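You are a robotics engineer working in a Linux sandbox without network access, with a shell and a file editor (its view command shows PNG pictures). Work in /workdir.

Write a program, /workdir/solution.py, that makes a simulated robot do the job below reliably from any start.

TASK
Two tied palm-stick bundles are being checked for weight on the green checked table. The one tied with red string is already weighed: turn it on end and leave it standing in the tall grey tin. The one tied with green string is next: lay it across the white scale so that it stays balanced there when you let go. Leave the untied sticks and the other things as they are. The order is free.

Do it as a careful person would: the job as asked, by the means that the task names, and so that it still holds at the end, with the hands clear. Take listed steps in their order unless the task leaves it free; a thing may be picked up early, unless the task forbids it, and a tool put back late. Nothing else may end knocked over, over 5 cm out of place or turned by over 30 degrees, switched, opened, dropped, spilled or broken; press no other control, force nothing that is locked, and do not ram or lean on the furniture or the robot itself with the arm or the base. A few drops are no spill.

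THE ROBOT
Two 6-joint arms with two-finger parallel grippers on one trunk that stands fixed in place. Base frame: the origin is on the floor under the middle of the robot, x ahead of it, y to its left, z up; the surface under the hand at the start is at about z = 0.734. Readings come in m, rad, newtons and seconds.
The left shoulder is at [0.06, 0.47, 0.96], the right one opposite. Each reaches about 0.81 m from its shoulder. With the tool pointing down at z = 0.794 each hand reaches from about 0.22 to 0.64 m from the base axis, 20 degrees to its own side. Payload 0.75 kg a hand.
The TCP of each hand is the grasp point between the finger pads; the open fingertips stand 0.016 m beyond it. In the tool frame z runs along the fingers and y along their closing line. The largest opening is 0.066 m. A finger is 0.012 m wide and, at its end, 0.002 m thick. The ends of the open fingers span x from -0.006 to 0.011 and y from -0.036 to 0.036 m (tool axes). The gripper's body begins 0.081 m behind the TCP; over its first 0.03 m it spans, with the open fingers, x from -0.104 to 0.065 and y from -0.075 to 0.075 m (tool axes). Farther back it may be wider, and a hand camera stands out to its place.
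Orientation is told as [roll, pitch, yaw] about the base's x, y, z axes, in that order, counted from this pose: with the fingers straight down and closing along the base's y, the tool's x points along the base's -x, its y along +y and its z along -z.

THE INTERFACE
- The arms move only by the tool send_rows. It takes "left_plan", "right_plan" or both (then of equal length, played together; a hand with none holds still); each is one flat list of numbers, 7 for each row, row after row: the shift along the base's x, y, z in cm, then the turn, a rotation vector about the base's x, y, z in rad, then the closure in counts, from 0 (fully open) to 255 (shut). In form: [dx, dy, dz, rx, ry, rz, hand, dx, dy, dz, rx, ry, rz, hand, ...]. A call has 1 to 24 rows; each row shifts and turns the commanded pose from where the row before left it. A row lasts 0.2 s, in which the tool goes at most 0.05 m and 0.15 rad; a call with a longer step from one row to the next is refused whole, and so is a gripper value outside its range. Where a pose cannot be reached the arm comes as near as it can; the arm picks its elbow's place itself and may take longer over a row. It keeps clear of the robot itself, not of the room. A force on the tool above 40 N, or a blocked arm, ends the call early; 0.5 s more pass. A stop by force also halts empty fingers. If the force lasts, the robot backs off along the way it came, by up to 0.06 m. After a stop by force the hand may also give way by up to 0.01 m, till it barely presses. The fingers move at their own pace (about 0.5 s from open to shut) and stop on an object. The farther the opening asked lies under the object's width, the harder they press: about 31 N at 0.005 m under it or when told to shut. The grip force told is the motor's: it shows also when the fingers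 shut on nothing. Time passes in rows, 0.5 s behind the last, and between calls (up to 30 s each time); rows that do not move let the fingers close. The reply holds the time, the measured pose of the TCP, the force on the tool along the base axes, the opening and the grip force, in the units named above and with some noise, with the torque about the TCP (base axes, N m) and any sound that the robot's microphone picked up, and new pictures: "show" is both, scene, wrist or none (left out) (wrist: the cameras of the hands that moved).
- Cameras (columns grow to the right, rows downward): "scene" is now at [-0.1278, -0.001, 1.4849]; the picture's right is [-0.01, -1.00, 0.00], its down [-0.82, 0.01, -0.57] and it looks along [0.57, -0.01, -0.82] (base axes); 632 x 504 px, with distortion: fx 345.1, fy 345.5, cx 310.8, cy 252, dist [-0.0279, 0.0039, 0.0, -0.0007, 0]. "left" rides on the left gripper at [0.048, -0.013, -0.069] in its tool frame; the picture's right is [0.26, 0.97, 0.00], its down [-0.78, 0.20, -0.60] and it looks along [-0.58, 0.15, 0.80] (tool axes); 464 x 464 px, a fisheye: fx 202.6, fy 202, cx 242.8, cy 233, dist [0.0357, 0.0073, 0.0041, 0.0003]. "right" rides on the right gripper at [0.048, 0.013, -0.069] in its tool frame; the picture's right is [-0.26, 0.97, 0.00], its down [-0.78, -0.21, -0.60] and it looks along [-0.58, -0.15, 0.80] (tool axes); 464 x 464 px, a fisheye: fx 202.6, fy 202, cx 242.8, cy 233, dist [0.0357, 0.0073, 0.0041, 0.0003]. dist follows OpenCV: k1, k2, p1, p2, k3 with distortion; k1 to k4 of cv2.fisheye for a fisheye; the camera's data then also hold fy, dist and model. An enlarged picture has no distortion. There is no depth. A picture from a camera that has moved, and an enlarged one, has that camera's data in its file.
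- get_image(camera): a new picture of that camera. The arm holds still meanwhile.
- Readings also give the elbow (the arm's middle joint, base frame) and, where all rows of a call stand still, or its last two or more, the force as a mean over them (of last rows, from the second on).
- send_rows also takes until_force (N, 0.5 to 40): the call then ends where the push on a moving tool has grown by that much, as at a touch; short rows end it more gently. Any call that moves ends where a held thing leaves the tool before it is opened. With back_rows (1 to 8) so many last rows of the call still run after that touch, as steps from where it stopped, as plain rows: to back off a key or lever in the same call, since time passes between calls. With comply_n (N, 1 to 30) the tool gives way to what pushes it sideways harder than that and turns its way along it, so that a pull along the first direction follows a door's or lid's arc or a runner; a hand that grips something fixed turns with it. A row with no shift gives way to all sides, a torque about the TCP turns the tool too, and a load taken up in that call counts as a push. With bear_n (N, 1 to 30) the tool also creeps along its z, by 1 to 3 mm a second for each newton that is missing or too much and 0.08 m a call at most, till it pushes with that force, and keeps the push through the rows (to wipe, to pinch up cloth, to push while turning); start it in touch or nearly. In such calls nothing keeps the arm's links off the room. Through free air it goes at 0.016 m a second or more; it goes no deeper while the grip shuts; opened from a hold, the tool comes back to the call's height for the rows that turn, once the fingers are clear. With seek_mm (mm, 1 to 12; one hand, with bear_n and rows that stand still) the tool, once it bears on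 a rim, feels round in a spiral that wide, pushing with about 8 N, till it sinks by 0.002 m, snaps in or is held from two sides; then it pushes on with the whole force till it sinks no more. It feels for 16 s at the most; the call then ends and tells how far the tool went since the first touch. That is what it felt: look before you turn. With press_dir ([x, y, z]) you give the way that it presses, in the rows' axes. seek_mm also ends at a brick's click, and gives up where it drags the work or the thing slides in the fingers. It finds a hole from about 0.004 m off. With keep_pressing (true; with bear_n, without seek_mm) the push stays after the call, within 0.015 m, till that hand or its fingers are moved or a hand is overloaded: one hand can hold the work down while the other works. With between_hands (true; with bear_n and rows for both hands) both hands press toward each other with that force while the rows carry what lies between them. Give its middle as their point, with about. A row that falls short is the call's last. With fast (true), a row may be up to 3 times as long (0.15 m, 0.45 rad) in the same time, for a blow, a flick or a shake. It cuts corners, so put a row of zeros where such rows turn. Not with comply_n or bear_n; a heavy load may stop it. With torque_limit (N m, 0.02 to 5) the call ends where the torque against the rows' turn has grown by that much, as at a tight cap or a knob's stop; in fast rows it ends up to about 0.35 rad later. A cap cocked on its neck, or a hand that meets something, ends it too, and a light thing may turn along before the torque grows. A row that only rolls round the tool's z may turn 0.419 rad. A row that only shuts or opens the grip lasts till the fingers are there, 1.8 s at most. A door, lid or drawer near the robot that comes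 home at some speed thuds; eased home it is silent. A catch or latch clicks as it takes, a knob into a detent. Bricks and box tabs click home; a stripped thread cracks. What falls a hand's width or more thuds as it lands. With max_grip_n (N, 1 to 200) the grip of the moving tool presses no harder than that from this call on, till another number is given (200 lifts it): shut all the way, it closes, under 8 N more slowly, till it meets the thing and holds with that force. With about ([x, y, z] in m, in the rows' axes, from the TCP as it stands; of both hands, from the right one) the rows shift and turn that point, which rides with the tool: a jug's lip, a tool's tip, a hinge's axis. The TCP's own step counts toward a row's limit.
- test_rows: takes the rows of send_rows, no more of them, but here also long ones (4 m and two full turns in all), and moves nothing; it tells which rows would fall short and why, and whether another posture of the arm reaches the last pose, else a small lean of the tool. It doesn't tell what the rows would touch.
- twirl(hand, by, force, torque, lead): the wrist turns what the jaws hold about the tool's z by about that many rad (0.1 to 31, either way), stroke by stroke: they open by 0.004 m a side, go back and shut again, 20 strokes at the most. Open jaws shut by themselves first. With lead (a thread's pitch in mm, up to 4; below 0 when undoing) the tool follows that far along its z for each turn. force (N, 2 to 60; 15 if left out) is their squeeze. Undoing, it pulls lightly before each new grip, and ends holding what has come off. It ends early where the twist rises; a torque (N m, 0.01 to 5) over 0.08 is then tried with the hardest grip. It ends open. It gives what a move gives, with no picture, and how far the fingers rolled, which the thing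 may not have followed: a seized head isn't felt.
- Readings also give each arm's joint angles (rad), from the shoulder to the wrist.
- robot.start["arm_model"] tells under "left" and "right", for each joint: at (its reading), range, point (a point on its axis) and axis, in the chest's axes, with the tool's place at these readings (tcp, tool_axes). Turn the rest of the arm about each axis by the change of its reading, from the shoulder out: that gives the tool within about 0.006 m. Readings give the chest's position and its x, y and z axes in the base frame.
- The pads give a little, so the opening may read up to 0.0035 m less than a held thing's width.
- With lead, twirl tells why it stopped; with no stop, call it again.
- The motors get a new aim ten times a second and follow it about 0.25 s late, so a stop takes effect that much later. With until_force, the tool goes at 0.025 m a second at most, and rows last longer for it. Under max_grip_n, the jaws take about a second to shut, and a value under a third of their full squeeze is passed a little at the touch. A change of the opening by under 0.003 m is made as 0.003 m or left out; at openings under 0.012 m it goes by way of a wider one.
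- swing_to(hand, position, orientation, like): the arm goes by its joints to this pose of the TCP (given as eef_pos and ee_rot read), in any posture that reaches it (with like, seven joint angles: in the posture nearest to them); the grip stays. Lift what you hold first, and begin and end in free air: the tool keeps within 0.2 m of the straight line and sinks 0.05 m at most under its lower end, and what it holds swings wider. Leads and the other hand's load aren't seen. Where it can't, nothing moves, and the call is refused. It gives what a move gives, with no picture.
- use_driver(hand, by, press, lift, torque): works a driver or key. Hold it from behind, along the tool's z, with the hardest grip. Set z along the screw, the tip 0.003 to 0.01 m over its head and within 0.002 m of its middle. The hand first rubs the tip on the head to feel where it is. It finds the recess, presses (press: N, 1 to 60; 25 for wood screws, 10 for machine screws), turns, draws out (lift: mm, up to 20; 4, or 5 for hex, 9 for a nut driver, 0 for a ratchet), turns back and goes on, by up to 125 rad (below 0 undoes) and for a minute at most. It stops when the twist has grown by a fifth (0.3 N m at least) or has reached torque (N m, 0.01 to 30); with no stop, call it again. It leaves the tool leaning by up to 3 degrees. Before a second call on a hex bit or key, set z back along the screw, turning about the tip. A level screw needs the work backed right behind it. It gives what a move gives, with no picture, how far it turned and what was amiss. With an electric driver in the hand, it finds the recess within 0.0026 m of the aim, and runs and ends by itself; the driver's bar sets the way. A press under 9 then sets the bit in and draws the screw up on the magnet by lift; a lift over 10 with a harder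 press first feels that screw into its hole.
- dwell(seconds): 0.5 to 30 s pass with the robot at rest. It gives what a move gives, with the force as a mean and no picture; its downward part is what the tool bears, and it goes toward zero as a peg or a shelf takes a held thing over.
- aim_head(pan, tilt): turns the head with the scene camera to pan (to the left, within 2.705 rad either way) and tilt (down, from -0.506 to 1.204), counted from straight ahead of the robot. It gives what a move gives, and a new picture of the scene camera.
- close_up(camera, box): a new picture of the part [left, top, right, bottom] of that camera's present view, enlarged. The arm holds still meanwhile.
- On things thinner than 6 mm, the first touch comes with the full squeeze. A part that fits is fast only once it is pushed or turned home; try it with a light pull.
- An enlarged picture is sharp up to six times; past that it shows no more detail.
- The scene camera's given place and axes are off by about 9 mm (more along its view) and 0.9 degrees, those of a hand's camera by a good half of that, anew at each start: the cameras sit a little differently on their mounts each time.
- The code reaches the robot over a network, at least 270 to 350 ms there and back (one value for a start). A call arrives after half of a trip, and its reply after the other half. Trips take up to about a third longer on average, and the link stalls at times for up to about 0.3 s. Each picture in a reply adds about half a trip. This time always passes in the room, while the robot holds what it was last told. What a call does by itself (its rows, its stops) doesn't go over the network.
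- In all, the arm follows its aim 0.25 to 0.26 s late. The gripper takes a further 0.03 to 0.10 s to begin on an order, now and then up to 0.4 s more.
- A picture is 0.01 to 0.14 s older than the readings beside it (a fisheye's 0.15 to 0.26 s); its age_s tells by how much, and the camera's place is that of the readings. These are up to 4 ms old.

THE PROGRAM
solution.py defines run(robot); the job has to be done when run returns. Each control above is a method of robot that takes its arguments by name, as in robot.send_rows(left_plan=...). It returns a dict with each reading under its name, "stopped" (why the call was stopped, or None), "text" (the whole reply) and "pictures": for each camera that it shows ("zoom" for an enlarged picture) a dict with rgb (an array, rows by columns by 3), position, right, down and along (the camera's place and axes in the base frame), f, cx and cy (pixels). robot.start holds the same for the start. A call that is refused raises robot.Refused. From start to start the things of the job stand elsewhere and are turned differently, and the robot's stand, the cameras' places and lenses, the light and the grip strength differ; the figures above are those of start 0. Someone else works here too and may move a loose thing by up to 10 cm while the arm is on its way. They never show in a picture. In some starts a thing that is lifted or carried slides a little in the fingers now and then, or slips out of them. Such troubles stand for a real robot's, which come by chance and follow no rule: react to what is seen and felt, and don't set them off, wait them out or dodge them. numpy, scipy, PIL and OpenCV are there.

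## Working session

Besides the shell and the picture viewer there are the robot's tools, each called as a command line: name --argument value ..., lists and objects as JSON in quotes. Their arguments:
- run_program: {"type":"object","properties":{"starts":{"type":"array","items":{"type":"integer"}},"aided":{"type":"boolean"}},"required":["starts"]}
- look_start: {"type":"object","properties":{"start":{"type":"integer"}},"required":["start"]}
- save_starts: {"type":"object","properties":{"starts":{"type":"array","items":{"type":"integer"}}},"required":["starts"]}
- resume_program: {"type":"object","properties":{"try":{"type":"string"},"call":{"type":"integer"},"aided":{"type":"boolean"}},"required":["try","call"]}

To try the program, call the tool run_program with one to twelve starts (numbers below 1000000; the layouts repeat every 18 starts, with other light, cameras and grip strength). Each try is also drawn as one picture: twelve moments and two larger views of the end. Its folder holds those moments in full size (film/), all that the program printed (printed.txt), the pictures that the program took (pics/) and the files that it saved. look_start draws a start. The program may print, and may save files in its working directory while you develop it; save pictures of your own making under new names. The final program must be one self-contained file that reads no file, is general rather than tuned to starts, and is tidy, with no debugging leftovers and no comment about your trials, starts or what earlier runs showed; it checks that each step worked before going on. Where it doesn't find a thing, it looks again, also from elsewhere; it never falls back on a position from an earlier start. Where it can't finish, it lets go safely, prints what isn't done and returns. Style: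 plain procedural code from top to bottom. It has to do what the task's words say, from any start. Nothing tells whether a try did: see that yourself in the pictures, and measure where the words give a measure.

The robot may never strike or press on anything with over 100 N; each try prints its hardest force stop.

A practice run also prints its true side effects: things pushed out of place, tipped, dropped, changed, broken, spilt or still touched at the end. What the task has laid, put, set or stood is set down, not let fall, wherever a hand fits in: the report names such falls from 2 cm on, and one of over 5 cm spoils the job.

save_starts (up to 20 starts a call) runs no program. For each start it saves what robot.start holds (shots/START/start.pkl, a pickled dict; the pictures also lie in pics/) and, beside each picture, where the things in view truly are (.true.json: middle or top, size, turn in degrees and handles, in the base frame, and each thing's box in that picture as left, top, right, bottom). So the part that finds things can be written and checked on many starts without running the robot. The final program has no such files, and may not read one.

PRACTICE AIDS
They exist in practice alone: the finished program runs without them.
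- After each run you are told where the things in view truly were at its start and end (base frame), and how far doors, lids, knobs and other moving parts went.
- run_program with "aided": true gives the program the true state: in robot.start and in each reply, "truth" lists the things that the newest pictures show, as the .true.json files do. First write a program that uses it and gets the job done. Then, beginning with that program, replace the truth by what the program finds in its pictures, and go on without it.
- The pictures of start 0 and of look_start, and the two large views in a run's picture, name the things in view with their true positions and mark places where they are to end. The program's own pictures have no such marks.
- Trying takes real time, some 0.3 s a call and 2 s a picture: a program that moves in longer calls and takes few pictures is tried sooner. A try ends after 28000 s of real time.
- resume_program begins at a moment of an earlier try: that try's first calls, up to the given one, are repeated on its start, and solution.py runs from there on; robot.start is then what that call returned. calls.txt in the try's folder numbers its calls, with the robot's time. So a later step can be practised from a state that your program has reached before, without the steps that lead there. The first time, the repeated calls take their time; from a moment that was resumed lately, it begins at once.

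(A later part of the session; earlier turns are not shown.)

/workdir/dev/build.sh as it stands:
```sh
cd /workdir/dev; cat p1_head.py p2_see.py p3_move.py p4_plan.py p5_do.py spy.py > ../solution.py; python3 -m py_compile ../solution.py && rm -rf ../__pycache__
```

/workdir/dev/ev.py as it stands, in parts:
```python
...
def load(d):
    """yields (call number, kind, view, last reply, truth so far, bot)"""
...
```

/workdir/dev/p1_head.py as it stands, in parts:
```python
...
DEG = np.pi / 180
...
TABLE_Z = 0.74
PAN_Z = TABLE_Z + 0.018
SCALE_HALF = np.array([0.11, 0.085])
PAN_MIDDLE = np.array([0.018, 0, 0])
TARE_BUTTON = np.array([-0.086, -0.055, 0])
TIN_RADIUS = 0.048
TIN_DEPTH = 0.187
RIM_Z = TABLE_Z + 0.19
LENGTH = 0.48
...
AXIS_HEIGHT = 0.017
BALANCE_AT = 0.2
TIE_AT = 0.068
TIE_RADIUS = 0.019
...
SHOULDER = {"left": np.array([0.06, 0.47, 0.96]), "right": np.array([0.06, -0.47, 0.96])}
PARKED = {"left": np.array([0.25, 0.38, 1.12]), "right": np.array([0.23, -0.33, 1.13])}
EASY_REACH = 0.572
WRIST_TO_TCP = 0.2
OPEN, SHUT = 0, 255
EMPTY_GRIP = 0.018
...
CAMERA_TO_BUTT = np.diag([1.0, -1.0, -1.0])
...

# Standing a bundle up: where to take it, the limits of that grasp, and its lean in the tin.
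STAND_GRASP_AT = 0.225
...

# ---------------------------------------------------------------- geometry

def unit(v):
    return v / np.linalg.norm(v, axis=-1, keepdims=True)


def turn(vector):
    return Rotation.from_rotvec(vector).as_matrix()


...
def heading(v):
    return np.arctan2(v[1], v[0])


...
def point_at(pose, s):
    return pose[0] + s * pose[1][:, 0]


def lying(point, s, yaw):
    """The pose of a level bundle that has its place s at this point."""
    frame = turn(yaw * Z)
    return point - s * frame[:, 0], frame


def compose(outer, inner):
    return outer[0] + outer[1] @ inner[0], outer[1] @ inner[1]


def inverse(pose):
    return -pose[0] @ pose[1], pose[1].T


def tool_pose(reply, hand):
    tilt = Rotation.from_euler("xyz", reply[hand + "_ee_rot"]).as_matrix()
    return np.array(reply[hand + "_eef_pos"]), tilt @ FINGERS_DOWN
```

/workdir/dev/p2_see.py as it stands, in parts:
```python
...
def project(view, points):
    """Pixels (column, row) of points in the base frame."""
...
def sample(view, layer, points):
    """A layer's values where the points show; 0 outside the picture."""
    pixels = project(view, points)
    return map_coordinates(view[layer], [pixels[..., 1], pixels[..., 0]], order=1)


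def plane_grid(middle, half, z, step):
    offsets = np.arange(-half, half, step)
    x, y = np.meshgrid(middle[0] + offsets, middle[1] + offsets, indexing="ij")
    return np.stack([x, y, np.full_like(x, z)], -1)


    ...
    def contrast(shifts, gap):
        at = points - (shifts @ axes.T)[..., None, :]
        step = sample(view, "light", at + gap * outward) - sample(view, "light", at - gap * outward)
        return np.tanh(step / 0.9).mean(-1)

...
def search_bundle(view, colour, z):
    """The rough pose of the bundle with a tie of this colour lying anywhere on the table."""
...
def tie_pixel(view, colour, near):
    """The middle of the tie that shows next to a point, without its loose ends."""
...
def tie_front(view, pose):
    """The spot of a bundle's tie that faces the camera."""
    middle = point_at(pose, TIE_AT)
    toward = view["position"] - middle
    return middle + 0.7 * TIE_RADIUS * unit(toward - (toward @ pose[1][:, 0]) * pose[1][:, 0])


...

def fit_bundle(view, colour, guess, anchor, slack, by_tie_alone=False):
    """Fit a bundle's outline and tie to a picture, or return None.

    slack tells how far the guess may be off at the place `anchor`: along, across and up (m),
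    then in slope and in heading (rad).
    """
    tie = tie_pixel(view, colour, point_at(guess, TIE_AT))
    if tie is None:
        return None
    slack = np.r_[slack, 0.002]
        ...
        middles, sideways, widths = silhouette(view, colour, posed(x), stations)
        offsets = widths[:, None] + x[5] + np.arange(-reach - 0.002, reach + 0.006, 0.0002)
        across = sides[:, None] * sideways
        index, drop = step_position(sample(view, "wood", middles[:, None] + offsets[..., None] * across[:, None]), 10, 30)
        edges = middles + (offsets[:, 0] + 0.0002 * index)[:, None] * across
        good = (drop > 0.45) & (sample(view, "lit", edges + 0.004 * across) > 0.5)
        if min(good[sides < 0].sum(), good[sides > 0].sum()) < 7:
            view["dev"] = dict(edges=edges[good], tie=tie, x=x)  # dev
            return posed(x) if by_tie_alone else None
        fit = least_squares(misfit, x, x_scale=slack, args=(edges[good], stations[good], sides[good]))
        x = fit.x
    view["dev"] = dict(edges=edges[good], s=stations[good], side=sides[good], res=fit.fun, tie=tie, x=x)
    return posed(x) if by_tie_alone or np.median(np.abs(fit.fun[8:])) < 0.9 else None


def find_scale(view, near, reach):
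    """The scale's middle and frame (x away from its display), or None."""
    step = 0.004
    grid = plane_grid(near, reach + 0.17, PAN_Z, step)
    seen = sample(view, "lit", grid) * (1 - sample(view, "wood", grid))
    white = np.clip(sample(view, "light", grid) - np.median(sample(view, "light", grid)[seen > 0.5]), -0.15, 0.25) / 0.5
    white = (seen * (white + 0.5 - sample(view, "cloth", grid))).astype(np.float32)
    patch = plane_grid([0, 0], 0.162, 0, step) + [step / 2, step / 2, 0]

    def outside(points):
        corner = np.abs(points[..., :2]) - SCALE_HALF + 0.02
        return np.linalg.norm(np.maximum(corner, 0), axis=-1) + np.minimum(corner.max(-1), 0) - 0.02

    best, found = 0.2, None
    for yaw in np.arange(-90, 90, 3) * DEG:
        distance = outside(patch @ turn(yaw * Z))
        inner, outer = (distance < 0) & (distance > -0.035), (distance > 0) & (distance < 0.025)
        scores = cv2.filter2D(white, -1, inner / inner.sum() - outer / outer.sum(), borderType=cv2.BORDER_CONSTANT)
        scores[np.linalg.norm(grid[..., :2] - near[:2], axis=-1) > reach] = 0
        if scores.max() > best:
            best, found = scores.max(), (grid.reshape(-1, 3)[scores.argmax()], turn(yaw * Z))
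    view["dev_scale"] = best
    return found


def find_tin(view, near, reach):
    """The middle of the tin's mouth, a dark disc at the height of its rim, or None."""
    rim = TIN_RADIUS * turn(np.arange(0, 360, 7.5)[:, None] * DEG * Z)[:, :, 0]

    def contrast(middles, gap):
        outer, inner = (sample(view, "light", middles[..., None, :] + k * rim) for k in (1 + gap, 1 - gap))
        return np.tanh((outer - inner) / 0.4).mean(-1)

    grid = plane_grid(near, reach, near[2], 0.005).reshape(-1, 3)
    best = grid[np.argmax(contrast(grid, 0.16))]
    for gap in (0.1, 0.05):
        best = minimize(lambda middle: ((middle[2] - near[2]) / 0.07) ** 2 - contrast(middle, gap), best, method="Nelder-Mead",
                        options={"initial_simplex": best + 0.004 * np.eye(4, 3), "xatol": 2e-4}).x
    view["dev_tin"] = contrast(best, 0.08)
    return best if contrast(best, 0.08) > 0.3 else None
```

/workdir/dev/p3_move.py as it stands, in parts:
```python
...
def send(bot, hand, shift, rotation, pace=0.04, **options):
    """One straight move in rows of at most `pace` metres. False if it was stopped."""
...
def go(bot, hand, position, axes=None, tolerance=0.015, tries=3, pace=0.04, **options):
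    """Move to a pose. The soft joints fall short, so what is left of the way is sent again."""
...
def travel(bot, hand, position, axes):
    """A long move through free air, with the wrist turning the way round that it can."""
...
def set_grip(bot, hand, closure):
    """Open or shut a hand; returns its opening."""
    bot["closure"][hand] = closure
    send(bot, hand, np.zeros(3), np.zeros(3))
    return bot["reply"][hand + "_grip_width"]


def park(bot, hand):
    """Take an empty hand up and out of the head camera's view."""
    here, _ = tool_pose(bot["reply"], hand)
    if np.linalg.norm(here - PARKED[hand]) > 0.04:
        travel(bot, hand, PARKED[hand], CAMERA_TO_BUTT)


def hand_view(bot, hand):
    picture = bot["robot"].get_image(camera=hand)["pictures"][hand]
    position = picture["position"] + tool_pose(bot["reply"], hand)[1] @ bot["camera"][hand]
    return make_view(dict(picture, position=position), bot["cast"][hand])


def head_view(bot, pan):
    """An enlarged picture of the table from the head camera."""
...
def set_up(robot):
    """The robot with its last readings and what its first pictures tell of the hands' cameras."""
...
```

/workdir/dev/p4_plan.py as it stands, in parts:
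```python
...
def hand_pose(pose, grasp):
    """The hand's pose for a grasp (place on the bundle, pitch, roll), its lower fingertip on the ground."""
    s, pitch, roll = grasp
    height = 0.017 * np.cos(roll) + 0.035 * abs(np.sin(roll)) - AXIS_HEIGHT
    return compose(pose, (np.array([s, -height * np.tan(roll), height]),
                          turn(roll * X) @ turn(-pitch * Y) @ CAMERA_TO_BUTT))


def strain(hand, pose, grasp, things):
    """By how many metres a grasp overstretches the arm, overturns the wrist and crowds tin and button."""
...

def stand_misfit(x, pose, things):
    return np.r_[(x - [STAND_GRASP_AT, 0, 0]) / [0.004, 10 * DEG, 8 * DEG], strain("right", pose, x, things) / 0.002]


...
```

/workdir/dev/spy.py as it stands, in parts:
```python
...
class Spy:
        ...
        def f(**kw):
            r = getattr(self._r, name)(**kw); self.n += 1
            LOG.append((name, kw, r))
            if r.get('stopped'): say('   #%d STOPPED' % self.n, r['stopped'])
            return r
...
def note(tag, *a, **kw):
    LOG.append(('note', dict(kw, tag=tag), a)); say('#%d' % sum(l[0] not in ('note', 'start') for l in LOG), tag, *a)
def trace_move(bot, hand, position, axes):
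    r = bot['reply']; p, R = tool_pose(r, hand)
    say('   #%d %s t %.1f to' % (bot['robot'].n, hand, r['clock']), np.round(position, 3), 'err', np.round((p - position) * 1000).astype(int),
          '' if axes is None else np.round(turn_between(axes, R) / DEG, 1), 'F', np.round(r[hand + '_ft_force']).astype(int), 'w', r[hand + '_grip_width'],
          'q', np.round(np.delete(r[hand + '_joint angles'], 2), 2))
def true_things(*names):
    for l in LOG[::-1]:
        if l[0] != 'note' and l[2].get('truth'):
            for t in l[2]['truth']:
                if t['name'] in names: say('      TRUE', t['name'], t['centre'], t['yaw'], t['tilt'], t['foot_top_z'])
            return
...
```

View /tmp/a.png

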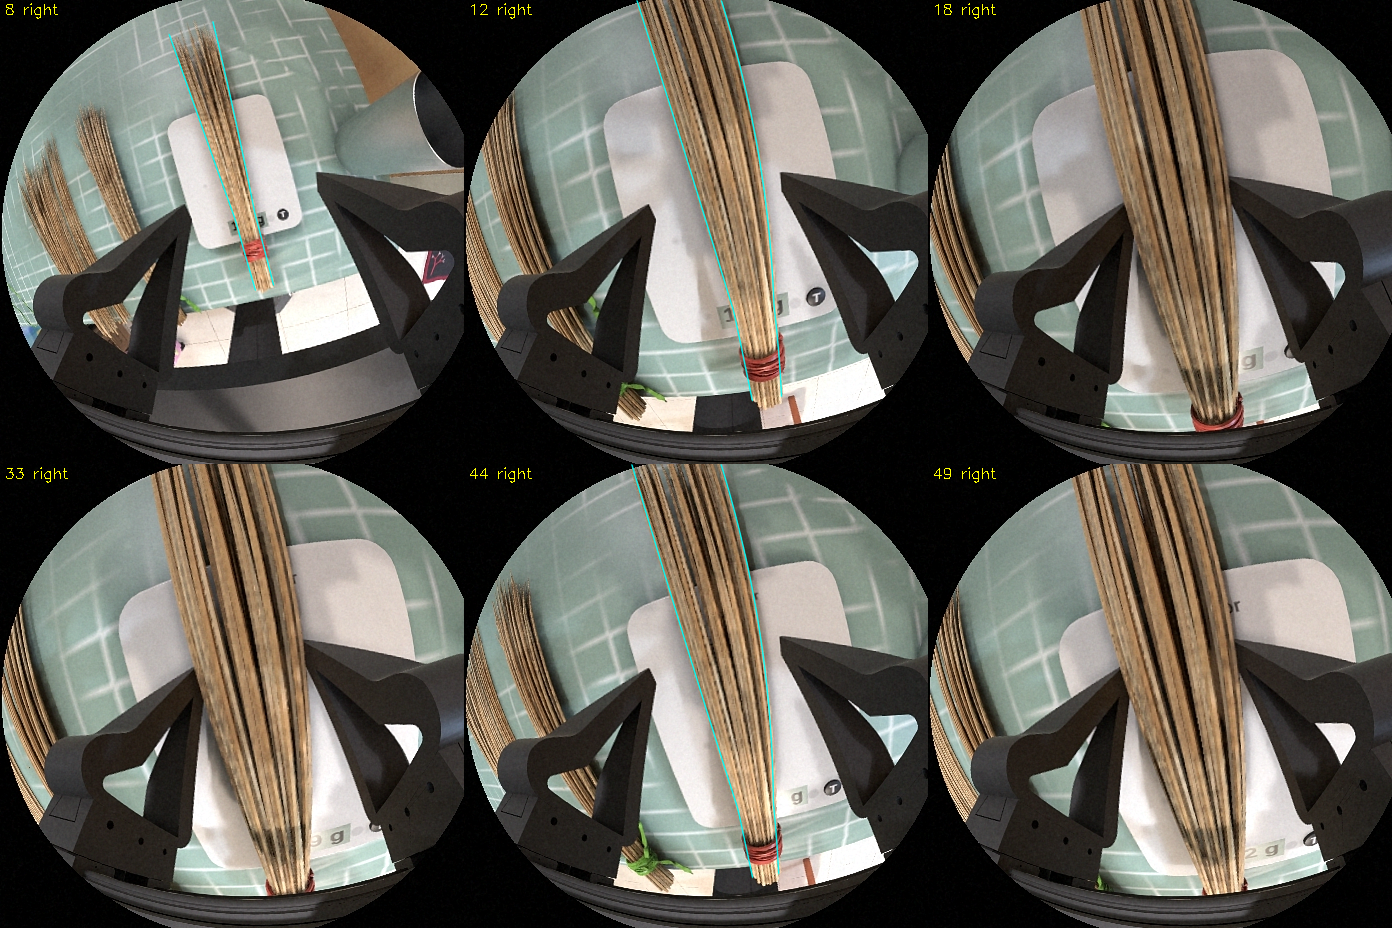

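```bash
cd /workdir; python3 - <<'E'
import pickle, numpy as np
for d in ('008_start1','008_start3','008_start15'):
    L=pickle.load(open(f'runs/{d}/log.pkl','rb')); prev=None; n=0
    for name,kw,r in L:
        if name in('note','start'): continue
        n+=1
        if name=='send_rows' and 'bear_n' in kw:
            h='left' if 'left_plan' in kw else 'right'
            print(d,n,h,'shut' if kw[h+'_plan'][6] else 'open','z %.4f -> %.4f'%(prev[h+'_eef_pos'][2],r[h+'_eef_pos'][2]),'dxy',np.round(1000*(np.array(r[h+'_eef_pos'])-prev[h+'_eef_pos'])[:2]),'F',prev[h+'_ft_force'],r[h+'_ft_force'],'dt %.1f'%(r['clock']-prev['clock']))
            last=r
        if 'left_eef_pos' in r: prev=r
print(last['text'][:900])
E
```

```text
008_start1 14 right open z 0.7857 -> 0.7734 dxy [2. 1.] F [-15.7, -13.4, 3.9] [-13.1, -11.9, 9.9] dt 2.4
008_start1 29 right shut z 0.7897 -> 0.7798 dxy [2. 1.] F [7.1, 7.5, 0.8] [-0.5, 1.4, 5.0] dt 2.4
008_start1 43 right open z 0.7861 -> 0.7737 dxy [2. 2.] F [-18.4, -15.4, 5.1] [-15.1, -11.6, 8.5] dt 2.4
008_start1 61 right shut z 0.7849 -> 0.7762 dxy [2. 1.] F [9.0, 9.5, -0.4] [-0.1, 2.3, 4.5] dt 2.4
008_start1 75 right open z 0.7897 -> 0.7762 dxy [2. 1.] F [-19.8, -15.9, 5.0] [-19.5, -14.3, 9.5] dt 2.6
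008_start1 91 right open z 0.7932 -> 0.7775 dxy [2. 1.] F [-22.6, -16.6, 3.1] [-22.7, -15.8, 10.1] dt 2.4
008_start1 107 left open z 0.7685 -> 0.7554 dxy [ 1. -0.] F [-12.0, 11.4, 4.9] [-11.9, 11.4, 7.7] dt 2.4
008_start1 121 left shut z 0.7749 -> 0.7692 dxy [ 2. -2.] F [7.9, -9.3, -1.0] [-2.4, 2.1, 4.1] dt 2.4
008_start1 136 left open z 0.7688 -> 0.7553 dxy [ 1. -1.] F [-12.7, 12.0, 5.4] [-13.4, 13.4, 8.8] dt 2.5
008_start1 151 left shut z 0.7694 -> 0.7595 dxy [ 0. -0.] F [5.6, -7.2, 1.0] [-0.8, -0.6, 4.1] dt 2.4
008_start1 166 left open z 0.7700 -> 0.7570 dxy [ 1. -1.] F [-13.2, 12.5, 5.5] [-16.6, 14.3, 10.6] dt 2.5
008_start1 184 left shut z 0.7771 -> 0.7723 dxy [ 2. -2.] F [9.8, -8.0, -1.3] [2.5, -1.4, 4.9] dt 2.4
008_start1 199 left open z 0.7724 -> 0.7582 dxy [ 1. -1.] F [-14.8, 12.5, 5.8] [-9.6, 7.5, 9.7] dt 2.5
008_start3 16 right open z 0.7880 -> 0.7757 dxy [1. 1.] F [-17.3, -17.2, 5.1] [-14.1, -12.9, 8.0] dt 2.5
008_start3 31 right open z 0.7857 -> 0.7760 dxy [2. 1.] F [-22.3, -19.8, 4.4] [-11.0, -9.9, 8.3] dt 2.5
008_start3 47 right open z 0.7945 -> 0.7757 dxy [0. 0.] F [-23.2, -20.9, 3.0] [-13.5, -11.2, 5.9] dt 2.5
008_start3 63 right open z 0.7946 -> 0.7783 dxy [2. 1.] F [-28.1, -22.1, 3.4] [-13.1, -8.7, 7.1] dt 2.5
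008_start3 80 left open z 0.7679 -> 0.7557 dxy [1. 0.] F [-14.0, 14.2, 4.6] [-16.9, 14.7, 12.0] dt 2.4
008_start3 94 left shut z 0.7799 -> 0.7680 dxy [ 2. -1.] F [-6.0, 4.2, 2.7] [-3.9, 3.0, 4.8] dt 2.4
008_start3 109 left open z 0.7677 -> 0.7559 dxy [ 1. -1.] F [-15.5, 14.5, 5.5] [-18.3, 16.0, 11.3] dt 2.4
008_start3 124 left shut z 0.7759 -> 0.7598 dxy [0. 0.] F [5.8, -6.2, 3.1] [-1.6, 1.2, 4.6] dt 2.4
008_start3 139 left open z 0.7706 -> 0.7581 dxy [ 1. -0.] F [-16.0, 14.9, 5.0] [-16.5, 13.6, 10.0] dt 2.5
008_start3 157 left shut z 0.7775 -> 0.7681 dxy [ 2. -1.] F [9.0, -8.6, 0.9] [3.6, -3.1, 3.9] dt 2.4
008_start3 171 left open z 0.7721 -> 0.7590 dxy [ 1. -1.] F [-18.5, 14.9, 4.7] [-21.9, 16.5, 11.0] dt 2.4
008_start3 189 left shut z 0.7777 -> 0.7695 dxy [ 2. -2.] F [12.9, -10.6, -1.1] [3.8, -2.6, 3.2] dt 2.5
008_start15 15 right open z 0.7874 -> 0.7712 dxy [1. 1.] F [-14.3, -12.7, 3.7] [-14.4, -12.8, 7.9] dt 2.5
008_start15 30 right open z 0.7875 -> 0.7710 dxy [1. 1.] F [-15.6, -14.2, 4.7] [-12.2, -9.3, 7.4] dt 2.5
008_start15 70 left open z 0.7674 -> 0.7579 dxy [ 1. -1.] F [-11.5, 12.6, 4.5] [-10.3, 11.5, 9.0] dt 2.7
008_start15 87 left shut z 0.7796 -> 0.7628 dxy [-1.  1.] F [4.3, -4.4, 3.8] [-0.7, 0.3, 3.8] dt 2.5
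008_start15 101 left open z 0.7678 -> 0.7574 dxy [ 2. -2.] F [-12.2, 13.3, 4.4] [-9.5, 9.5, 10.3] dt 2.4
008_start15 116 left shut z 0.7718 -> 0.7649 dxy [ 1. -2.] F [7.8, -11.7, -0.7] [0.4, -1.0, 3.9] dt 2.5
008_start15 130 left open z 0.7718 -> 0.7596 dxy [ 1. -0.] F [-14.2, 13.5, 4.6] [-17.8, 17.1, 11.9] dt 2.4
008_start15 148 left shut z 0.7779 -> 0.7669 dxy [ 0. -1.] F [6.2, -8.4, 0.0] [3.5, -5.0, 3.4] dt 2.5
008_start15 162 left open z 0.7712 -> 0.7612 dxy [ 1. -1.] F [-18.6, 18.1, 4.0] [-14.5, 12.4, 10.0] dt 2.5
008_start15 174 left shut z 0.7713 -> 0.7620 dxy [ 2. -2.] F [11.1, -10.5, -1.2] [1.0, -0.7, 3.6] dt 2.4
clock: 235.0
left_eef_pos: [0.5316, 0.0484, 0.762]
left_ee_rot: [0.113, 0.346, 3.122]
left_ft_force: [1.0, -0.7, 3.6]
left_mean force: [2.9, -2.11, 2.04]
left_moment: [0.25, 0.4, 0.06]
left_grip_width: 0.0542
left_gripper_force: 32.0
left_joint angles: [0.777, 1.042, 0.0, 0.909, -0.197, 0.869, -2.3]
left_elbow: [0.266, 0.2672, 1.06]
right_eef_pos: [0.2259, -0.333, 1.1303]
right_ee_rot: [-0.005, -0.002, 3.142]
right_ft_force: [0.7, -0.4, 0.3]
right_mean force: [0.03, 0.21, 0.03]
right_moment: [-0.01, 0.04, -0.02]
right_grip_width: 0.0656
right_gripper_force: 0.1
right_joint angles: [0.686, -0.447, 0.0, 1.77, 0.005, 1.817, -2.454]
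right_elbow: [0.0011, -0.5182, 1.2561]
left joints allow a turn about the tool's z of: [0.698, -5.236]
chest position: [0.0, 0.0001, 0.96]
chest axes: [[1.0, 0.0, 0.0], [0.0, 1.0, 0.0], [0.0, 0.0, 1.0]]
head pan, tilt: [0.0, 0.85]
```

```bash
cd /workdir/dev; python3 - <<'E'
s=open('p1_head.py').read()
s=s.replace('BALANCE_AT = 0.2\n','BALANCE_AT = 0.262\n')
a=s.index('# Standing a bundle up'); b=s.index('# ---------------------------------------------------------------- geometry')
s=s[:a]+'''# Least and greatest grasp (place on the bundle, pitch, roll) for each job, and the lean in the tin.
LAY_GRASPS = np.array([[0.237, -28 * DEG, -10 * DEG], [0.27, 28 * DEG, 10 * DEG]])
STAND_GRASPS = np.array([[0.23, -14 * DEG, -10 * DEG], [0.27, 14 * DEG, 10 * DEG]])
LEAN = 9 * DEG


'''+s[b:]
open('p1_head.py','w').write(s)

s=open('p2_see.py').read()
s=s.replace('return best if contrast(best, 0.08) > 0.3 else None','return best if contrast(best, 0.08) > least else None').replace('def find_tin(view, near, reach):','def find_tin(view, near, reach, least):')
open('p2_see.py','w').write(s)

s=open('p3_move.py').read()
a=s.index('def park'); b=s.index('def hand_view')
s=s[:a]+'''def cross_over(bot, hand, position, axes):
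    """Take an empty hand to a pose by a way that runs sideways only close to the trunk, clear of the tin."""
    here, now = tool_pose(bot["reply"], hand)
    outer = max(here, position, key=lambda point: point[0])
    if abs(here[1] - position[1]) > 0.1:
        travel(bot, hand, np.array([PARKED[hand][0], outer[1], PARKED[hand][2]]), now if outer is here else axes)
    return travel(bot, hand, position, axes)


def park(bot, hand):
    """Take an empty hand up and out of the head camera's view."""
    if np.linalg.norm(tool_pose(bot["reply"], hand)[0] - PARKED[hand]) > 0.04:
        cross_over(bot, hand, PARKED[hand], CAMERA_TO_BUTT)


'''+s[b:]
open('p3_move.py','w').write(s)

s=open('p4_plan.py').read()
a=s.index('def stand_misfit')
s=s[:a]+'''def stand_misfit(grasp, pose, things):
    wishes = (grasp - [BALANCE_AT - 0.01, 0, 0]) / [0.01, 10 * DEG, 5 * DEG]
    return np.r_[wishes, strain("right", pose, grasp, things) / 0.002]


def plan_standing(pose, things):
    """The right hand's grasp for standing a bundle in the tin, and whether it is within easy reach."""
    grasp = least_squares(stand_misfit, STAND_GRASPS.mean(0) + 0.01, args=(pose, things),
                          bounds=STAND_GRASPS, x_scale=np.ptp(STAND_GRASPS, axis=0)).x
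    return grasp, strain("right", pose, grasp, things).max() < 0.006


def on_scale(scale, spot):
    """The pose of a bundle that lies on the scale; spot is (x, y, yaw) of its balance point from the pan's middle."""
    return compose(scale, lying(PAN_MIDDLE + [spot[0], spot[1], AXIS_HEIGHT], BALANCE_AT, spot[2]))


def plan_laying(pose, things, to_stand):
    """Hand, grasp and spot for laying a bundle on the scale: to stay, or to be taken from there to the tin."""
    def misfit(x, hand):
        laid = on_scale(things["scale"], x[3:6])
        button = compose(inverse(laid), compose(things["scale"], (TARE_BUTTON, np.eye(3))))[0]
        to_tin = min(np.linalg.norm((point_at(laid, s) - things["tin"])[:2]) for s in np.linspace(0.2, LENGTH, 15))
        crowding = np.maximum([0.045 - abs(button[1]), 0.125 - to_tin], 0)
        strains = np.r_[strain(hand, pose, x[:3], things), strain(hand, laid, x[:3], things), crowding]
        wishes = x[:6] - [BALANCE_AT - 0.01, 0, 0, 0, 0, 0]
        wishes /= [0.012, 15 * DEG, 5 * DEG, 0.04 if to_stand else 0.01, 0.012, 7 * DEG]
        return np.r_[wishes, strains / 0.002, stand_misfit(x[6:], laid, things) if to_stand else x[6:] - first[6:]]

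    spots = np.array([[-0.055, -0.04, -20 * DEG], [0.04, 0.04, 20 * DEG]])
    low, high = np.hstack([LAY_GRASPS, spots, STAND_GRASPS])
    first = (low + high) / 2 + 0.01
    fits = {hand: least_squares(misfit, first, bounds=(low, high), x_scale=high - low, args=(hand,)) for hand in SHOULDER}
    hand = min(fits, key=lambda hand: fits[hand].cost)
    things["dev_fit"] = fits[hand]  # dev
    return hand, fits[hand].x[:3], fits[hand].x[3:6]


def upright(held, tin, depth, up=Z):
    """The right hand's pose that has the held bundle's butt this deep in the middle of the tin.

    The bundle leans toward the robot so far that it meets the rim as it reaches the bottom. The hand
    points as far to the right as it can reach, which keeps the arm off what stands beside the table.
    """
    def posed(azimuth, depth):
        axes = turn(azimuth * Z) @ turn(-90 * DEG * Y) @ CAMERA_TO_BUTT
        axes = turn(np.cross(axes @ held[1][:, 0], turn(-LEAN * Y) @ up)) @ axes
        return tin - depth * np.sin(LEAN) * X - axes @ point_at(held, depth), axes

    for azimuth in np.arange(-15, 16, 5) * DEG:
        position, axes = posed(azimuth, -0.06)
        if np.linalg.norm(position - WRIST_TO_TCP * axes[:, 2] - SHOULDER["right"]) < EASY_REACH - 0.02:
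            break
    return posed(azimuth, depth)
'''
open('p4_plan.py','w').write(s)
E
cat t9.py; grep -n "stands\|survey" ../runs/006_start0/trace.txt | sed 's/array//g; s/  */ /g' | cut -c1-420
```

```text
from ev import *
for s in range(18):
    T=cam.truth(s); y0=T['bundle scale pan']['top'][1]; tin=np.array(T['tall stick tin']['centre']); tin[2]=RIM_Z
    th=dict(scale=(np.array([0.52,y0,PAN_Z]),np.eye(3)),tin=tin)
    red=true_pose(T,'red'); gr=true_pose(T,'green'); gr=(gr[0]-0.01*gr[1][:,1],gr[1])
    f=lambda g:'%.3f %3.0f %3.0f'%(g[0],g[1]/DEG,g[2]/DEG)
    t0=time.time(); g,ok=plan_standing(red,th); out=f'{s:2d} y0 {y0:5.2f} tin {tin[0]:.2f} {tin[1]-y0:.3f} | {f(g)} {(strain("right",red,g,th)*1000).round()}'
    if not ok:
        h,g,sp=plan_laying(red,th,True); g2,ok=plan_standing(on_scale(th['scale'],sp),th)
        out+=f' RELAY {h} {f(g)} spot {sp[0]:.3f} {sp[1]:.3f} {sp[2]/DEG:.0f} max {th["dev_fit"].fun[6:16].max()*2:.0f} then {f(g2)} {(strain("right",on_scale(th["scale"],sp),g2,th)*1000).round()}'
    h,g,sp=plan_laying(gr,th,False)
    print(out,f'| {h} {f(g)} spot {sp[0]:.3f} {sp[1]:.3f} {sp[2]/DEG:.0f} max {th["dev_fit"].fun[6:16].max()*2:.0f}  {time.time()-t0:.1f}s')
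5:#6 survey head {'scale': (([ 0.524, -0.058, 0.758]), 0), 'tin': ([ 0.4716, -0.2771, 0.9341]), 'red': (([ 0.3375, -0.0588, 0.775 ]), 2), 'green': (([0.292 , 0.1125, 0.757 ]), 10), 'standing': False} [np.float32(1.18), np.float64(0.98), 0]
43:#36 survey head {'scale': (([ 0.524, -0.058, 0.758]), 0), 'tin': ([ 0.4716, -0.2771, 0.934 ]), 'red': (([ 0.3334, -0.0597, 0.775 ]), 0), 'green': (([0.292 , 0.1125, 0.757 ]), 10), 'standing': False} [np.float32(1.15), np.float64(0.98), 0]
89:#66 survey head {'scale': (([ 0.524, -0.058, 0.758]), 0), 'tin': ([ 0.4784, -0.2786, 0.9328]), 'red': None, 'green': (([0.292 , 0.1125, 0.757 ]), 10), 'standing': np.True_} [np.float32(1.31), np.float64(0.82), np.float64(0.73)]
127:#94 survey head {'scale': (([ 0.524, -0.058, 0.758]), 0), 'tin': ([ 0.4743, -0.2772, 0.9346]), 'red': None, 'green': (([ 0.3542, -0.0124, 0.775 ]), -9), 'standing': np.True_} [np.float32(1.07), np.float64(0.83), np.float64(0.73)]
```

```bash
cd /workdir/dev; sed -i 's/^BALANCE_AT = 0.262/BALANCE_AT = 0.255/' p1_head.py; sed -i 's/\[BALANCE_AT - 0.01, 0, 0/[BALANCE_AT, 0, 0/' p4_plan.py
cat > p5_do.py <<'E'


# ---------------------------------------------------------------- finding the things

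def ground_under(point, scale):
    on_it = scale is not None and all(np.abs(compose(inverse(scale), (point, np.eye(3)))[0][:2]) < SCALE_HALF + 0.01)
    return PAN_Z if on_it else TABLE_Z


def stands_in(view, tin):
    """Whether sticks show in the tin's dark mouth."""
    mouth = plane_grid(tin, TIN_RADIUS, tin[2], 0.003)
    mouth = mouth[np.linalg.norm(mouth - tin, axis=-1) < 0.9 * TIN_RADIUS]
    view["dev_stands"] = np.mean(sample(view, "wood", mouth) * sample(view, "lit", mouth))  # dev
    return np.mean(sample(view, "wood", mouth) * sample(view, "lit", mouth)) > 0.1


def survey(bot):
    """Find scale, tin and bundles with the head camera; what is missing is sought from elsewhere."""
    things = {"scale": None, "tin": None, "red": None, "green": None, "standing": False}
    for camera, aim in (("head", 0.0), ("head", -0.25), ("head", 0.25), ("right", -0.15), ("left", 0.15)):
        for hand in SHOULDER:
            park(bot, hand)
        if camera == "head":
            view = head_view(bot, aim)
        else:
            travel(bot, camera, np.array([0.26, aim, 1.1]), turn(-55 * DEG * Y) @ CAMERA_TO_BUTT)
            view = hand_view(bot, camera)
        if things["scale"] is None:
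            things["scale"] = find_scale(view, np.array([0.55, 0, PAN_Z]), 0.3)
        if things["tin"] is None:
            things["tin"] = find_tin(view, np.array([0.6, -0.2, RIM_Z]), 0.35, 0.55)
        for colour in ("red", "green"):
            pose = None if things[colour] else search_bundle(view, colour, TABLE_Z + AXIS_HEIGHT)
            if pose and ground_under(point_at(pose, BALANCE_AT), things["scale"]) == PAN_Z:
                pose = search_bundle(view, colour, PAN_Z + AXIS_HEIGHT)
            things[colour] = things[colour] or pose
        if things["tin"] is not None and not things["red"]:
            things["standing"] = things["standing"] or stands_in(view, things["tin"])
        note("survey", camera, *(k[0] + str(v if not isinstance(v, tuple) else (v[0].round(3), round(heading(v[1][:, 0]) / DEG))) for k, v in things.items()), np.array([view.get(k, 0) for k in ("dev_scale", "dev_tin", "dev_stands")]).round(2))  # dev
        if things["scale"] and things["tin"] is not None and things["green"] and (things["red"] or things["standing"]):
            break
    return things


def sight_lying(bot, hand, colour, pose, s):
    """A lying bundle's pose as the hand's camera sees it, or None if it isn't where it was."""
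    view = hand_view(bot, hand)
    seen = fit_bundle(view, colour, pose, s, [0.03, 0.03, 0.003, 0.03, 0.08])
    note("sight", seen and (point_at(seen, s), round(heading(seen[1][:, 0]) / DEG, 1), view["dev"]["x"][3:]), pose=seen)  # dev
    return seen and lying(np.r_[point_at(seen, s)[:2], pose[0][2]], s, heading(seen[1][:, 0]))


def follow(bot, held):
    """A picture from the right hand, and the red bundle's pose in that hand now.

    The pose is None once the bundle is lost, or has turned too far to go into the tin.
    """
    view, tool = hand_view(bot, "right"), tool_pose(bot["reply"], "right")
    pose = compose(tool, held)
    tie = tie_pixel(view, "red", point_at(pose, TIE_AT))
    note("follow", tie, project(view, tie_front(view, pose)), bot["reply"]["right_grip_width"], pose=pose)  # dev
    true_things("red-tied stick bundle", "tall stick tin")  # dev
    if tie is None or not holds(bot, "right"):
        return view, None
    grip = inverse(held)[0][0]

    def slid(x):
        frame = pose[1] @ turn([0, x[1], x[2]])
        return point_at(pose, grip) - (grip + x[0]) * frame[:, 0], frame

    x = least_squares(lambda x: np.r_[x / [0.008, 0.1, 0.05], project(view, tie_front(view, slid(x))) - tie], np.zeros(3)).x
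    held = compose(inverse(tool), slid(x))
    note("slid", x[0].round(4), (x[1:] / DEG).round(1), "pitch %.1f" % (np.arcsin(held[1][2, 0]) / DEG), pose=slid(x))  # dev
    return view, held if abs(held[1][2, 0]) < np.sin(21 * DEG) else None


# ---------------------------------------------------------------- handling

def holds(bot, hand):
    return bot["reply"][hand + "_grip_width"] > EMPTY_GRIP


def above(target, frame, height):
    """A place over a hand pose: back along the fingers, and toward the shoulder so that no joint turns back."""
    position, axes = target
    lean = (frame[:, 1] @ axes[:, 2]) / axes[2, 2]
    return position + height * (Z - 0.4 * X) + min(height, 0.045) * lean * frame[:, 1]


def touch_down(bot, hand, position, gap):
    """Come down to a gap over a place, then feel for the ground; returns how high over the place it was met."""
    go(bot, hand, position + gap * Z, tolerance=0.006, tries=2, pace=0.01)
    rows = {hand + "_plan": [0, 0, 0, 0, 0, 0, bot["closure"][hand]] * 12}
    for _ in range(3):
        before = tool_pose(bot["reply"], hand)[0][2]
        bot["reply"] = bot["robot"].send_rows(**rows, bear_n=2, press_dir=[0, 0, -1])
        trace_move(bot, hand, position, None)  # dev
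        after = tool_pose(bot["reply"], hand)[0][2]
        if before - after < 0.003 or (before - after < 0.025 and after < position[2] + 0.004):
            break
    return after - position[2]


def let_go(bot, hand, frame):
    """Open the hand and lift it off a lying bundle."""
    set_grip(bot, hand, OPEN)
    here = tool_pose(bot["reply"], hand)
    go(bot, hand, above(here, frame, 0.045), pace=0.015)
    go(bot, hand, above(here, frame, 0.2), tolerance=0.04)


def pick(bot, hand, colour, pose, grasp):
    """Come down on a lying bundle, looking on the way, and shut the hand. Returns its pose in the hand, or None."""
    s, start = grasp[0], point_at(pose, grasp[0])
    target = hand_pose(pose, grasp)
    if not cross_over(bot, hand, above(target, pose[1], 0.21), target[1]):
        return None
    for height in (0.11, 0.045, None):
        pose = sight_lying(bot, hand, colour, pose, s)
        if not pose or np.linalg.norm(point_at(pose, s) - start) > 0.06:
            let_go(bot, hand, np.eye(3))
            return None
        target = hand_pose(pose, grasp)
        if height:
            go(bot, hand, above(target, pose[1], height), target[1], tolerance=0.008)
    across = pose[1][:, 1]
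    for _ in range(5):
        here, axes = tool_pose(bot["reply"], hand)
        off = (above((target[0], axes), pose[1], here[2] - target[0][2]) - here) @ across
        note("off", round(off, 4))  # dev
        if abs(off) < 0.003:
            break
        send(bot, hand, off * across, np.zeros(3))
    height = touch_down(bot, hand, target[0], 0.012)
    if height < 0.014 and set_grip(bot, hand, SHUT) > EMPTY_GRIP:
        butt, frame = compose(inverse(tool_pose(bot["reply"], hand)), (pose[0] + height * Z, pose[1]))
        note("held", bot["reply"][hand + "_grip_width"], inverse((butt, frame))[0])  # dev
        true_things("red-tied stick bundle" if colour == "red" else "tied stick bundle")  # dev
        return butt - point_at((butt, frame), s)[1] * Y, frame
    let_go(bot, hand, pose[1])
    return None


def put_down(bot, hand, target, frame):
    """Bring the hand down to a pose in which its bundle lies on something, and let go."""
    if holds(bot, hand):
        go(bot, hand, above(target, frame, 0.035), target[1], tolerance=0.006, pace=0.02)
        touch_down(bot, hand, target[0], 0.012)
    let_go(bot, hand, frame)


def lay_on_scale(bot, colour, things, to_stand=False):
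    """Take a lying bundle and lay it across the scale."""
    hand, grasp, spot = plan_laying(things[colour], things, to_stand)
    note("lay", colour, hand, grasp, spot)  # dev
    if not pick(bot, hand, colour, things[colour], grasp):
        return
    here, _ = tool_pose(bot["reply"], hand)
    go(bot, hand, np.r_[here[:2], PAN_Z + 0.075], pace=0.02)
    scale = things["scale"]
    for height in (0.08, 0.06, None):
        seen = find_scale(hand_view(bot, hand), scale[0], 0.13)
        note("scale", seen and (seen[0], round(heading(seen[1][:, 0]) / DEG)), bot["reply"][hand + "_grip_width"], scale=seen)  # dev
        scale = seen or scale
        laid = on_scale(scale, spot)
        target = hand_pose(laid, grasp)
        if height and holds(bot, hand):
            travel(bot, hand, above(target, laid[1], height), target[1])
    put_down(bot, hand, target, laid[1])


def lower_into_tin(bot, held, tin):
    """Carry the upright red bundle over the tin and down into it. True once it stands on the bottom."""
    for aside in ([-0.03, 0.07, 0], [-0.1, 0.03, 0], [0, 0, 0]):
        position, axes = upright(held, tin, -0.07)
        travel(bot, "right", position + aside, axes)
        view, held = follow(bot, held)
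        seen = held and find_tin(view, tin, 0.14, 0.62)
        note("tin", seen, view.get("dev_tin"), tin=seen)  # dev
        if not held or seen is not None:
            break
    depths, up, first = [-0.06, -0.025, 0.03, 0.1, 0.15], Z, None
    for _ in range(11):
        if not held or seen is None:
            return False
        tin = np.r_[seen[:2], np.clip(seen[2], RIM_Z - 0.02, RIM_Z + 0.02)]
        if not depths:
            return touch_down(bot, "right", upright(held, tin, TIN_DEPTH, up)[0], 0.02) < 0.04
        inside = depths[0] > 0
        go(bot, "right", *upright(held, tin, depths[0], up), tolerance=0.012, tries=2, pace=0.02)
        view, held = follow(bot, held)
        seen = held and find_tin(view, tin, 0.03 if inside else 0.14, 0.5 if inside else 0.62)
        if held and seen is not None:
            here, _ = tool_pose(bot["reply"], "right")
            off = upright(held, seen, depths[0], up)[0] - here
            if first is None or not inside and np.linalg.norm(seen - tin) > 0.02:
                first = seen, here[2]
            elif first[1] - here[2] > 0.07:
                # The tin seems to drift as the hand sinks, by as much as the hand is truly tilted.
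                up = unit(Z + np.clip((seen - first[0]) * [1, 1, 0] / (first[1] - here[2]), -0.12, 0.12))
            note("tin", depths[0], seen, round(view.get("dev_tin"), 2), off, "up", (up[:2] / DEG).round(1), tin=seen)  # dev
            if inside or np.linalg.norm(off[:2]) < (0.012 if depths[0] > -0.05 else 0.025):
                depths.pop(0)
    return False


def stand_in_tin(bot, things, grasp):
    """Take the red bundle, turn it on end and stand it in the tin; failing that, lay it back."""
    note("stand", grasp)  # dev
    held = pick(bot, "right", "red", things["red"], grasp)
    if not held:
        return
    taken = tool_pose(bot["reply"], "right")
    lifted = above(taken, things["red"][1], 0.2)
    go(bot, "right", above(taken, things["red"][1], 0.05), pace=0.02)
    _, held = follow(bot, held)
    if held:
        go(bot, "right", lifted, tolerance=0.04)
        if lower_into_tin(bot, held, things["tin"]):
            true_things("red-tied stick bundle", "tall stick tin")  # dev
            set_grip(bot, "right", OPEN)
            here, axes = tool_pose(bot["reply"], "right")
            go(bot, "right", here - 0.1 * unit(axes[:, 2] * [1, 1, 0]), pace=0.015)
            return
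        here, axes = tool_pose(bot["reply"], "right")
        go(bot, "right", np.r_[here[:2], RIM_Z + grasp[0] + 0.06], pace=0.02)
        travel(bot, "right", lifted, taken[1])
    put_down(bot, "right", taken, things["red"][1])


def lies_across(things, margin):
    """Whether the green bundle lies across the scale with its balance point this near the pan's middle."""
    point, frame = compose(inverse(things["scale"]), (point_at(things["green"], BALANCE_AT), things["green"][1]))
    note("balance", point - PAN_MIDDLE)  # dev
    return all(np.abs(point - PAN_MIDDLE)[:2] < margin) and abs(frame[0, 0]) > 0.9


def run(robot):
    bot = set_up(robot)
    things = survey(bot)

    for _ in range(8):
        if not things["red"] or not things["scale"] or things["tin"] is None:
            break
        grasp, within_reach = plan_standing(things["red"], things)
        if within_reach:
            stand_in_tin(bot, things, grasp)
        else:
            lay_on_scale(bot, "red", things, to_stand=True)
        things = survey(bot)

    for margin in (0.03, 0.03, 0.04, 0.04, 0.05, 0.05, 0.05):
        if not things["green"] or not things["scale"] or things["tin"] is None or lies_across(things, margin):
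            break
        if things["red"] and ground_under(point_at(things["red"], BALANCE_AT), things["scale"]) == PAN_Z:
            break
        lay_on_scale(bot, "green", things)
        things = survey(bot)

    for hand in SHOULDER:
        park(bot, hand)
    if not things["standing"]:
        print("Not done: the red-tied bundle is not seen standing in the tin.")
    if not (things["green"] and things["scale"] and lies_across(things, 0.06)):
        print("Not done: the green-tied bundle is not seen balanced on the scale.")
E
python3 - <<'E'
s=open('/workdir/dev/p2_see.py').read()
s=s.replace(', slack, by_tie_alone=False):',', slack):').replace('return posed(x) if by_tie_alone else None','return None').replace('if by_tie_alone or np.median','if np.median')
s=s.replace('''    view["dev"] = dict(edges=edges[good], s=stations[good], side=sides[good], res=fit.fun, tie=tie, x=x)\n''','''    view["dev"] = dict(edges=edges[good], s=stations[good], side=sides[good], res=fit.fun, tie=tie, x=x)  # dev\n''')
s=s.replace('view["dev_scale"] = best\n','view["dev_scale"] = best  # dev\n').replace('view["dev_tin"] = contrast(best, 0.08)\n','view["dev_tin"] = contrast(best, 0.08)  # dev\n')
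open('/workdir/dev/p2_see.py','w').write(s)
s=open('/workdir/dev/t9.py').read()
s=s.replace("    print(out,","    if abs(sp[:2]).max()>0.03:\n        h2,g2,sp2=plan_laying(on_scale(th['scale'],sp),th,False); out+=f' [2nd {h2} {f(g2)} spot {sp2[0]:.3f} {sp2[1]:.3f}]'\n    print(out,")
open('/workdir/dev/t9.py','w').write(s)
E
python3 t9.py | sed 's/ 0\./ ./g; s/-0\./-./g; s/  */ /g'
```

```text
 0 y0 -.05 tin .46 -.218 | .230 14 10 [24. . . .] RELAY right .238 28 9 spot -.042 -.004 1 max 1 then .252 9 2 [0. . . .] | left .237 28 -10 spot -.014 .024 -9 max 1 .1s
 1 y0 -.10 tin .57 -.190 | .240 14 10 [1. . . .] [2nd right .253 11 3 spot .000 .000] | left .237 28 -10 spot -.042 .040 -20 max 0 .1s
 2 y0 -.10 tin .48 -.168 | .240 14 10 [1. . . .] [2nd right .253 11 3 spot .000 .000] | left .237 28 -10 spot -.042 .040 -20 max 0 .1s
 3 y0 -.10 tin .51 -.220 | .240 14 10 [1. . . .] [2nd right .253 11 3 spot .000 .000] | left .237 28 -10 spot -.042 .040 -20 max 0 .1s
 4 y0 .05 tin .66 -.203 | .230 14 10 [93. . . .] RELAY left .238 28 -9 spot -.055 -.014 5 max 8 then .230 14 10 [12. . . 3.] | left .251 20 -2 spot -.003 .004 -1 max 0 .2s
 5 y0 -.05 tin .54 -.171 | .230 14 10 [24. . 4. .] RELAY right .238 28 9 spot -.042 -.004 1 max 1 then .252 9 2 [0. . . .] | left .237 28 -10 spot -.014 .024 -9 max 1 .1s
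 6 y0 -.05 tin .72 -.190 | .230 14 10 [24. . . .] RELAY right .238 28 9 spot -.042 -.004 1 max 1 then .252 9 2 [0. . . .] | left .237 28 -10 spot -.014 .024 -9 max 1 .1s
 7 y0 -.05 tin .47 -.207 | .230 14 10 [24. . . .] RELAY right .238 28 9 spot -.042 -.004 1 max 1 then .252 9 2 [0. . . .] | left .237 28 -10 spot -.014 .024 -9 max 1 .1s
 8 y0 -.05 tin .58 -.180 | .230 14 10 [24. . . .] RELAY right .238 28 9 spot -.042 -.004 1 max 1 then .252 9 2 [0. . . .] | left .237 28 -10 spot -.014 .024 -9 max 1 .1s
 9 y0 -.10 tin .50 -.187 | .240 14 10 [1. . . .] [2nd right .253 11 3 spot .000 .000] | left .237 28 -10 spot -.042 .040 -20 max 0 .1s
10 y0 -.10 tin .55 -.164 | .231 14 6 [1. . 1. .] [2nd right .253 11 3 spot .000 .000] | left .237 28 -10 spot -.042 .040 -20 max 0 .1s
11 y0 -.05 tin .69 -.183 | .230 14 10 [24. . . .] RELAY right .238 28 9 spot -.042 -.004 1 max 1 then .252 9 2 [0. . . .] | left .237 28 -10 spot -.014 .024 -9 max 1 .1s
12 y0 -.05 tin .48 -.167 | .230 14 10 [24. . 3. .] RELAY right .238 28 9 spot -.042 -.004 1 max 1 then .252 9 2 [0. . . .] | left .237 28 -10 spot -.014 .024 -9 max 1 .2s
13 y0 -.05 tin .55 -.202 | .230 14 10 [24. . . .] RELAY right .238 28 9 spot -.042 -.004 1 max 1 then .252 9 2 [0. . . .] | left .237 28 -10 spot -.014 .024 -9 max 1 .1s
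14 y0 -.05 tin .52 -.172 | .230 14 10 [24. . . .] RELAY right .238 28 9 spot -.042 -.004 1 max 1 then .252 9 2 [0. . . .] | left .237 28 -10 spot -.014 .024 -9 max 1 .1s
15 y0 -.10 tin .59 -.216 | .240 14 10 [1. . . .] [2nd right .253 11 3 spot -.000 .000] | left .237 28 -10 spot -.042 .040 -20 max 0 .1s
16 y0 -.05 tin .68 -.207 | .230 14 10 [24. . . .] RELAY right .238 28 9 spot -.042 -.004 1 max 1 then .252 9 2 [0. . . .] | left .237 28 -10 spot -.014 .024 -9 max 1 .1s
17 y0 -.05 tin .53 -.182 | .230 14 10 [24. . . .] RELAY right .238 28 9 spot -.042 -.004 1 max 1 then .252 9 2 [0. . . .] | left .237 28 -10 spot -.014 .024 -9 max 1 .1s
```

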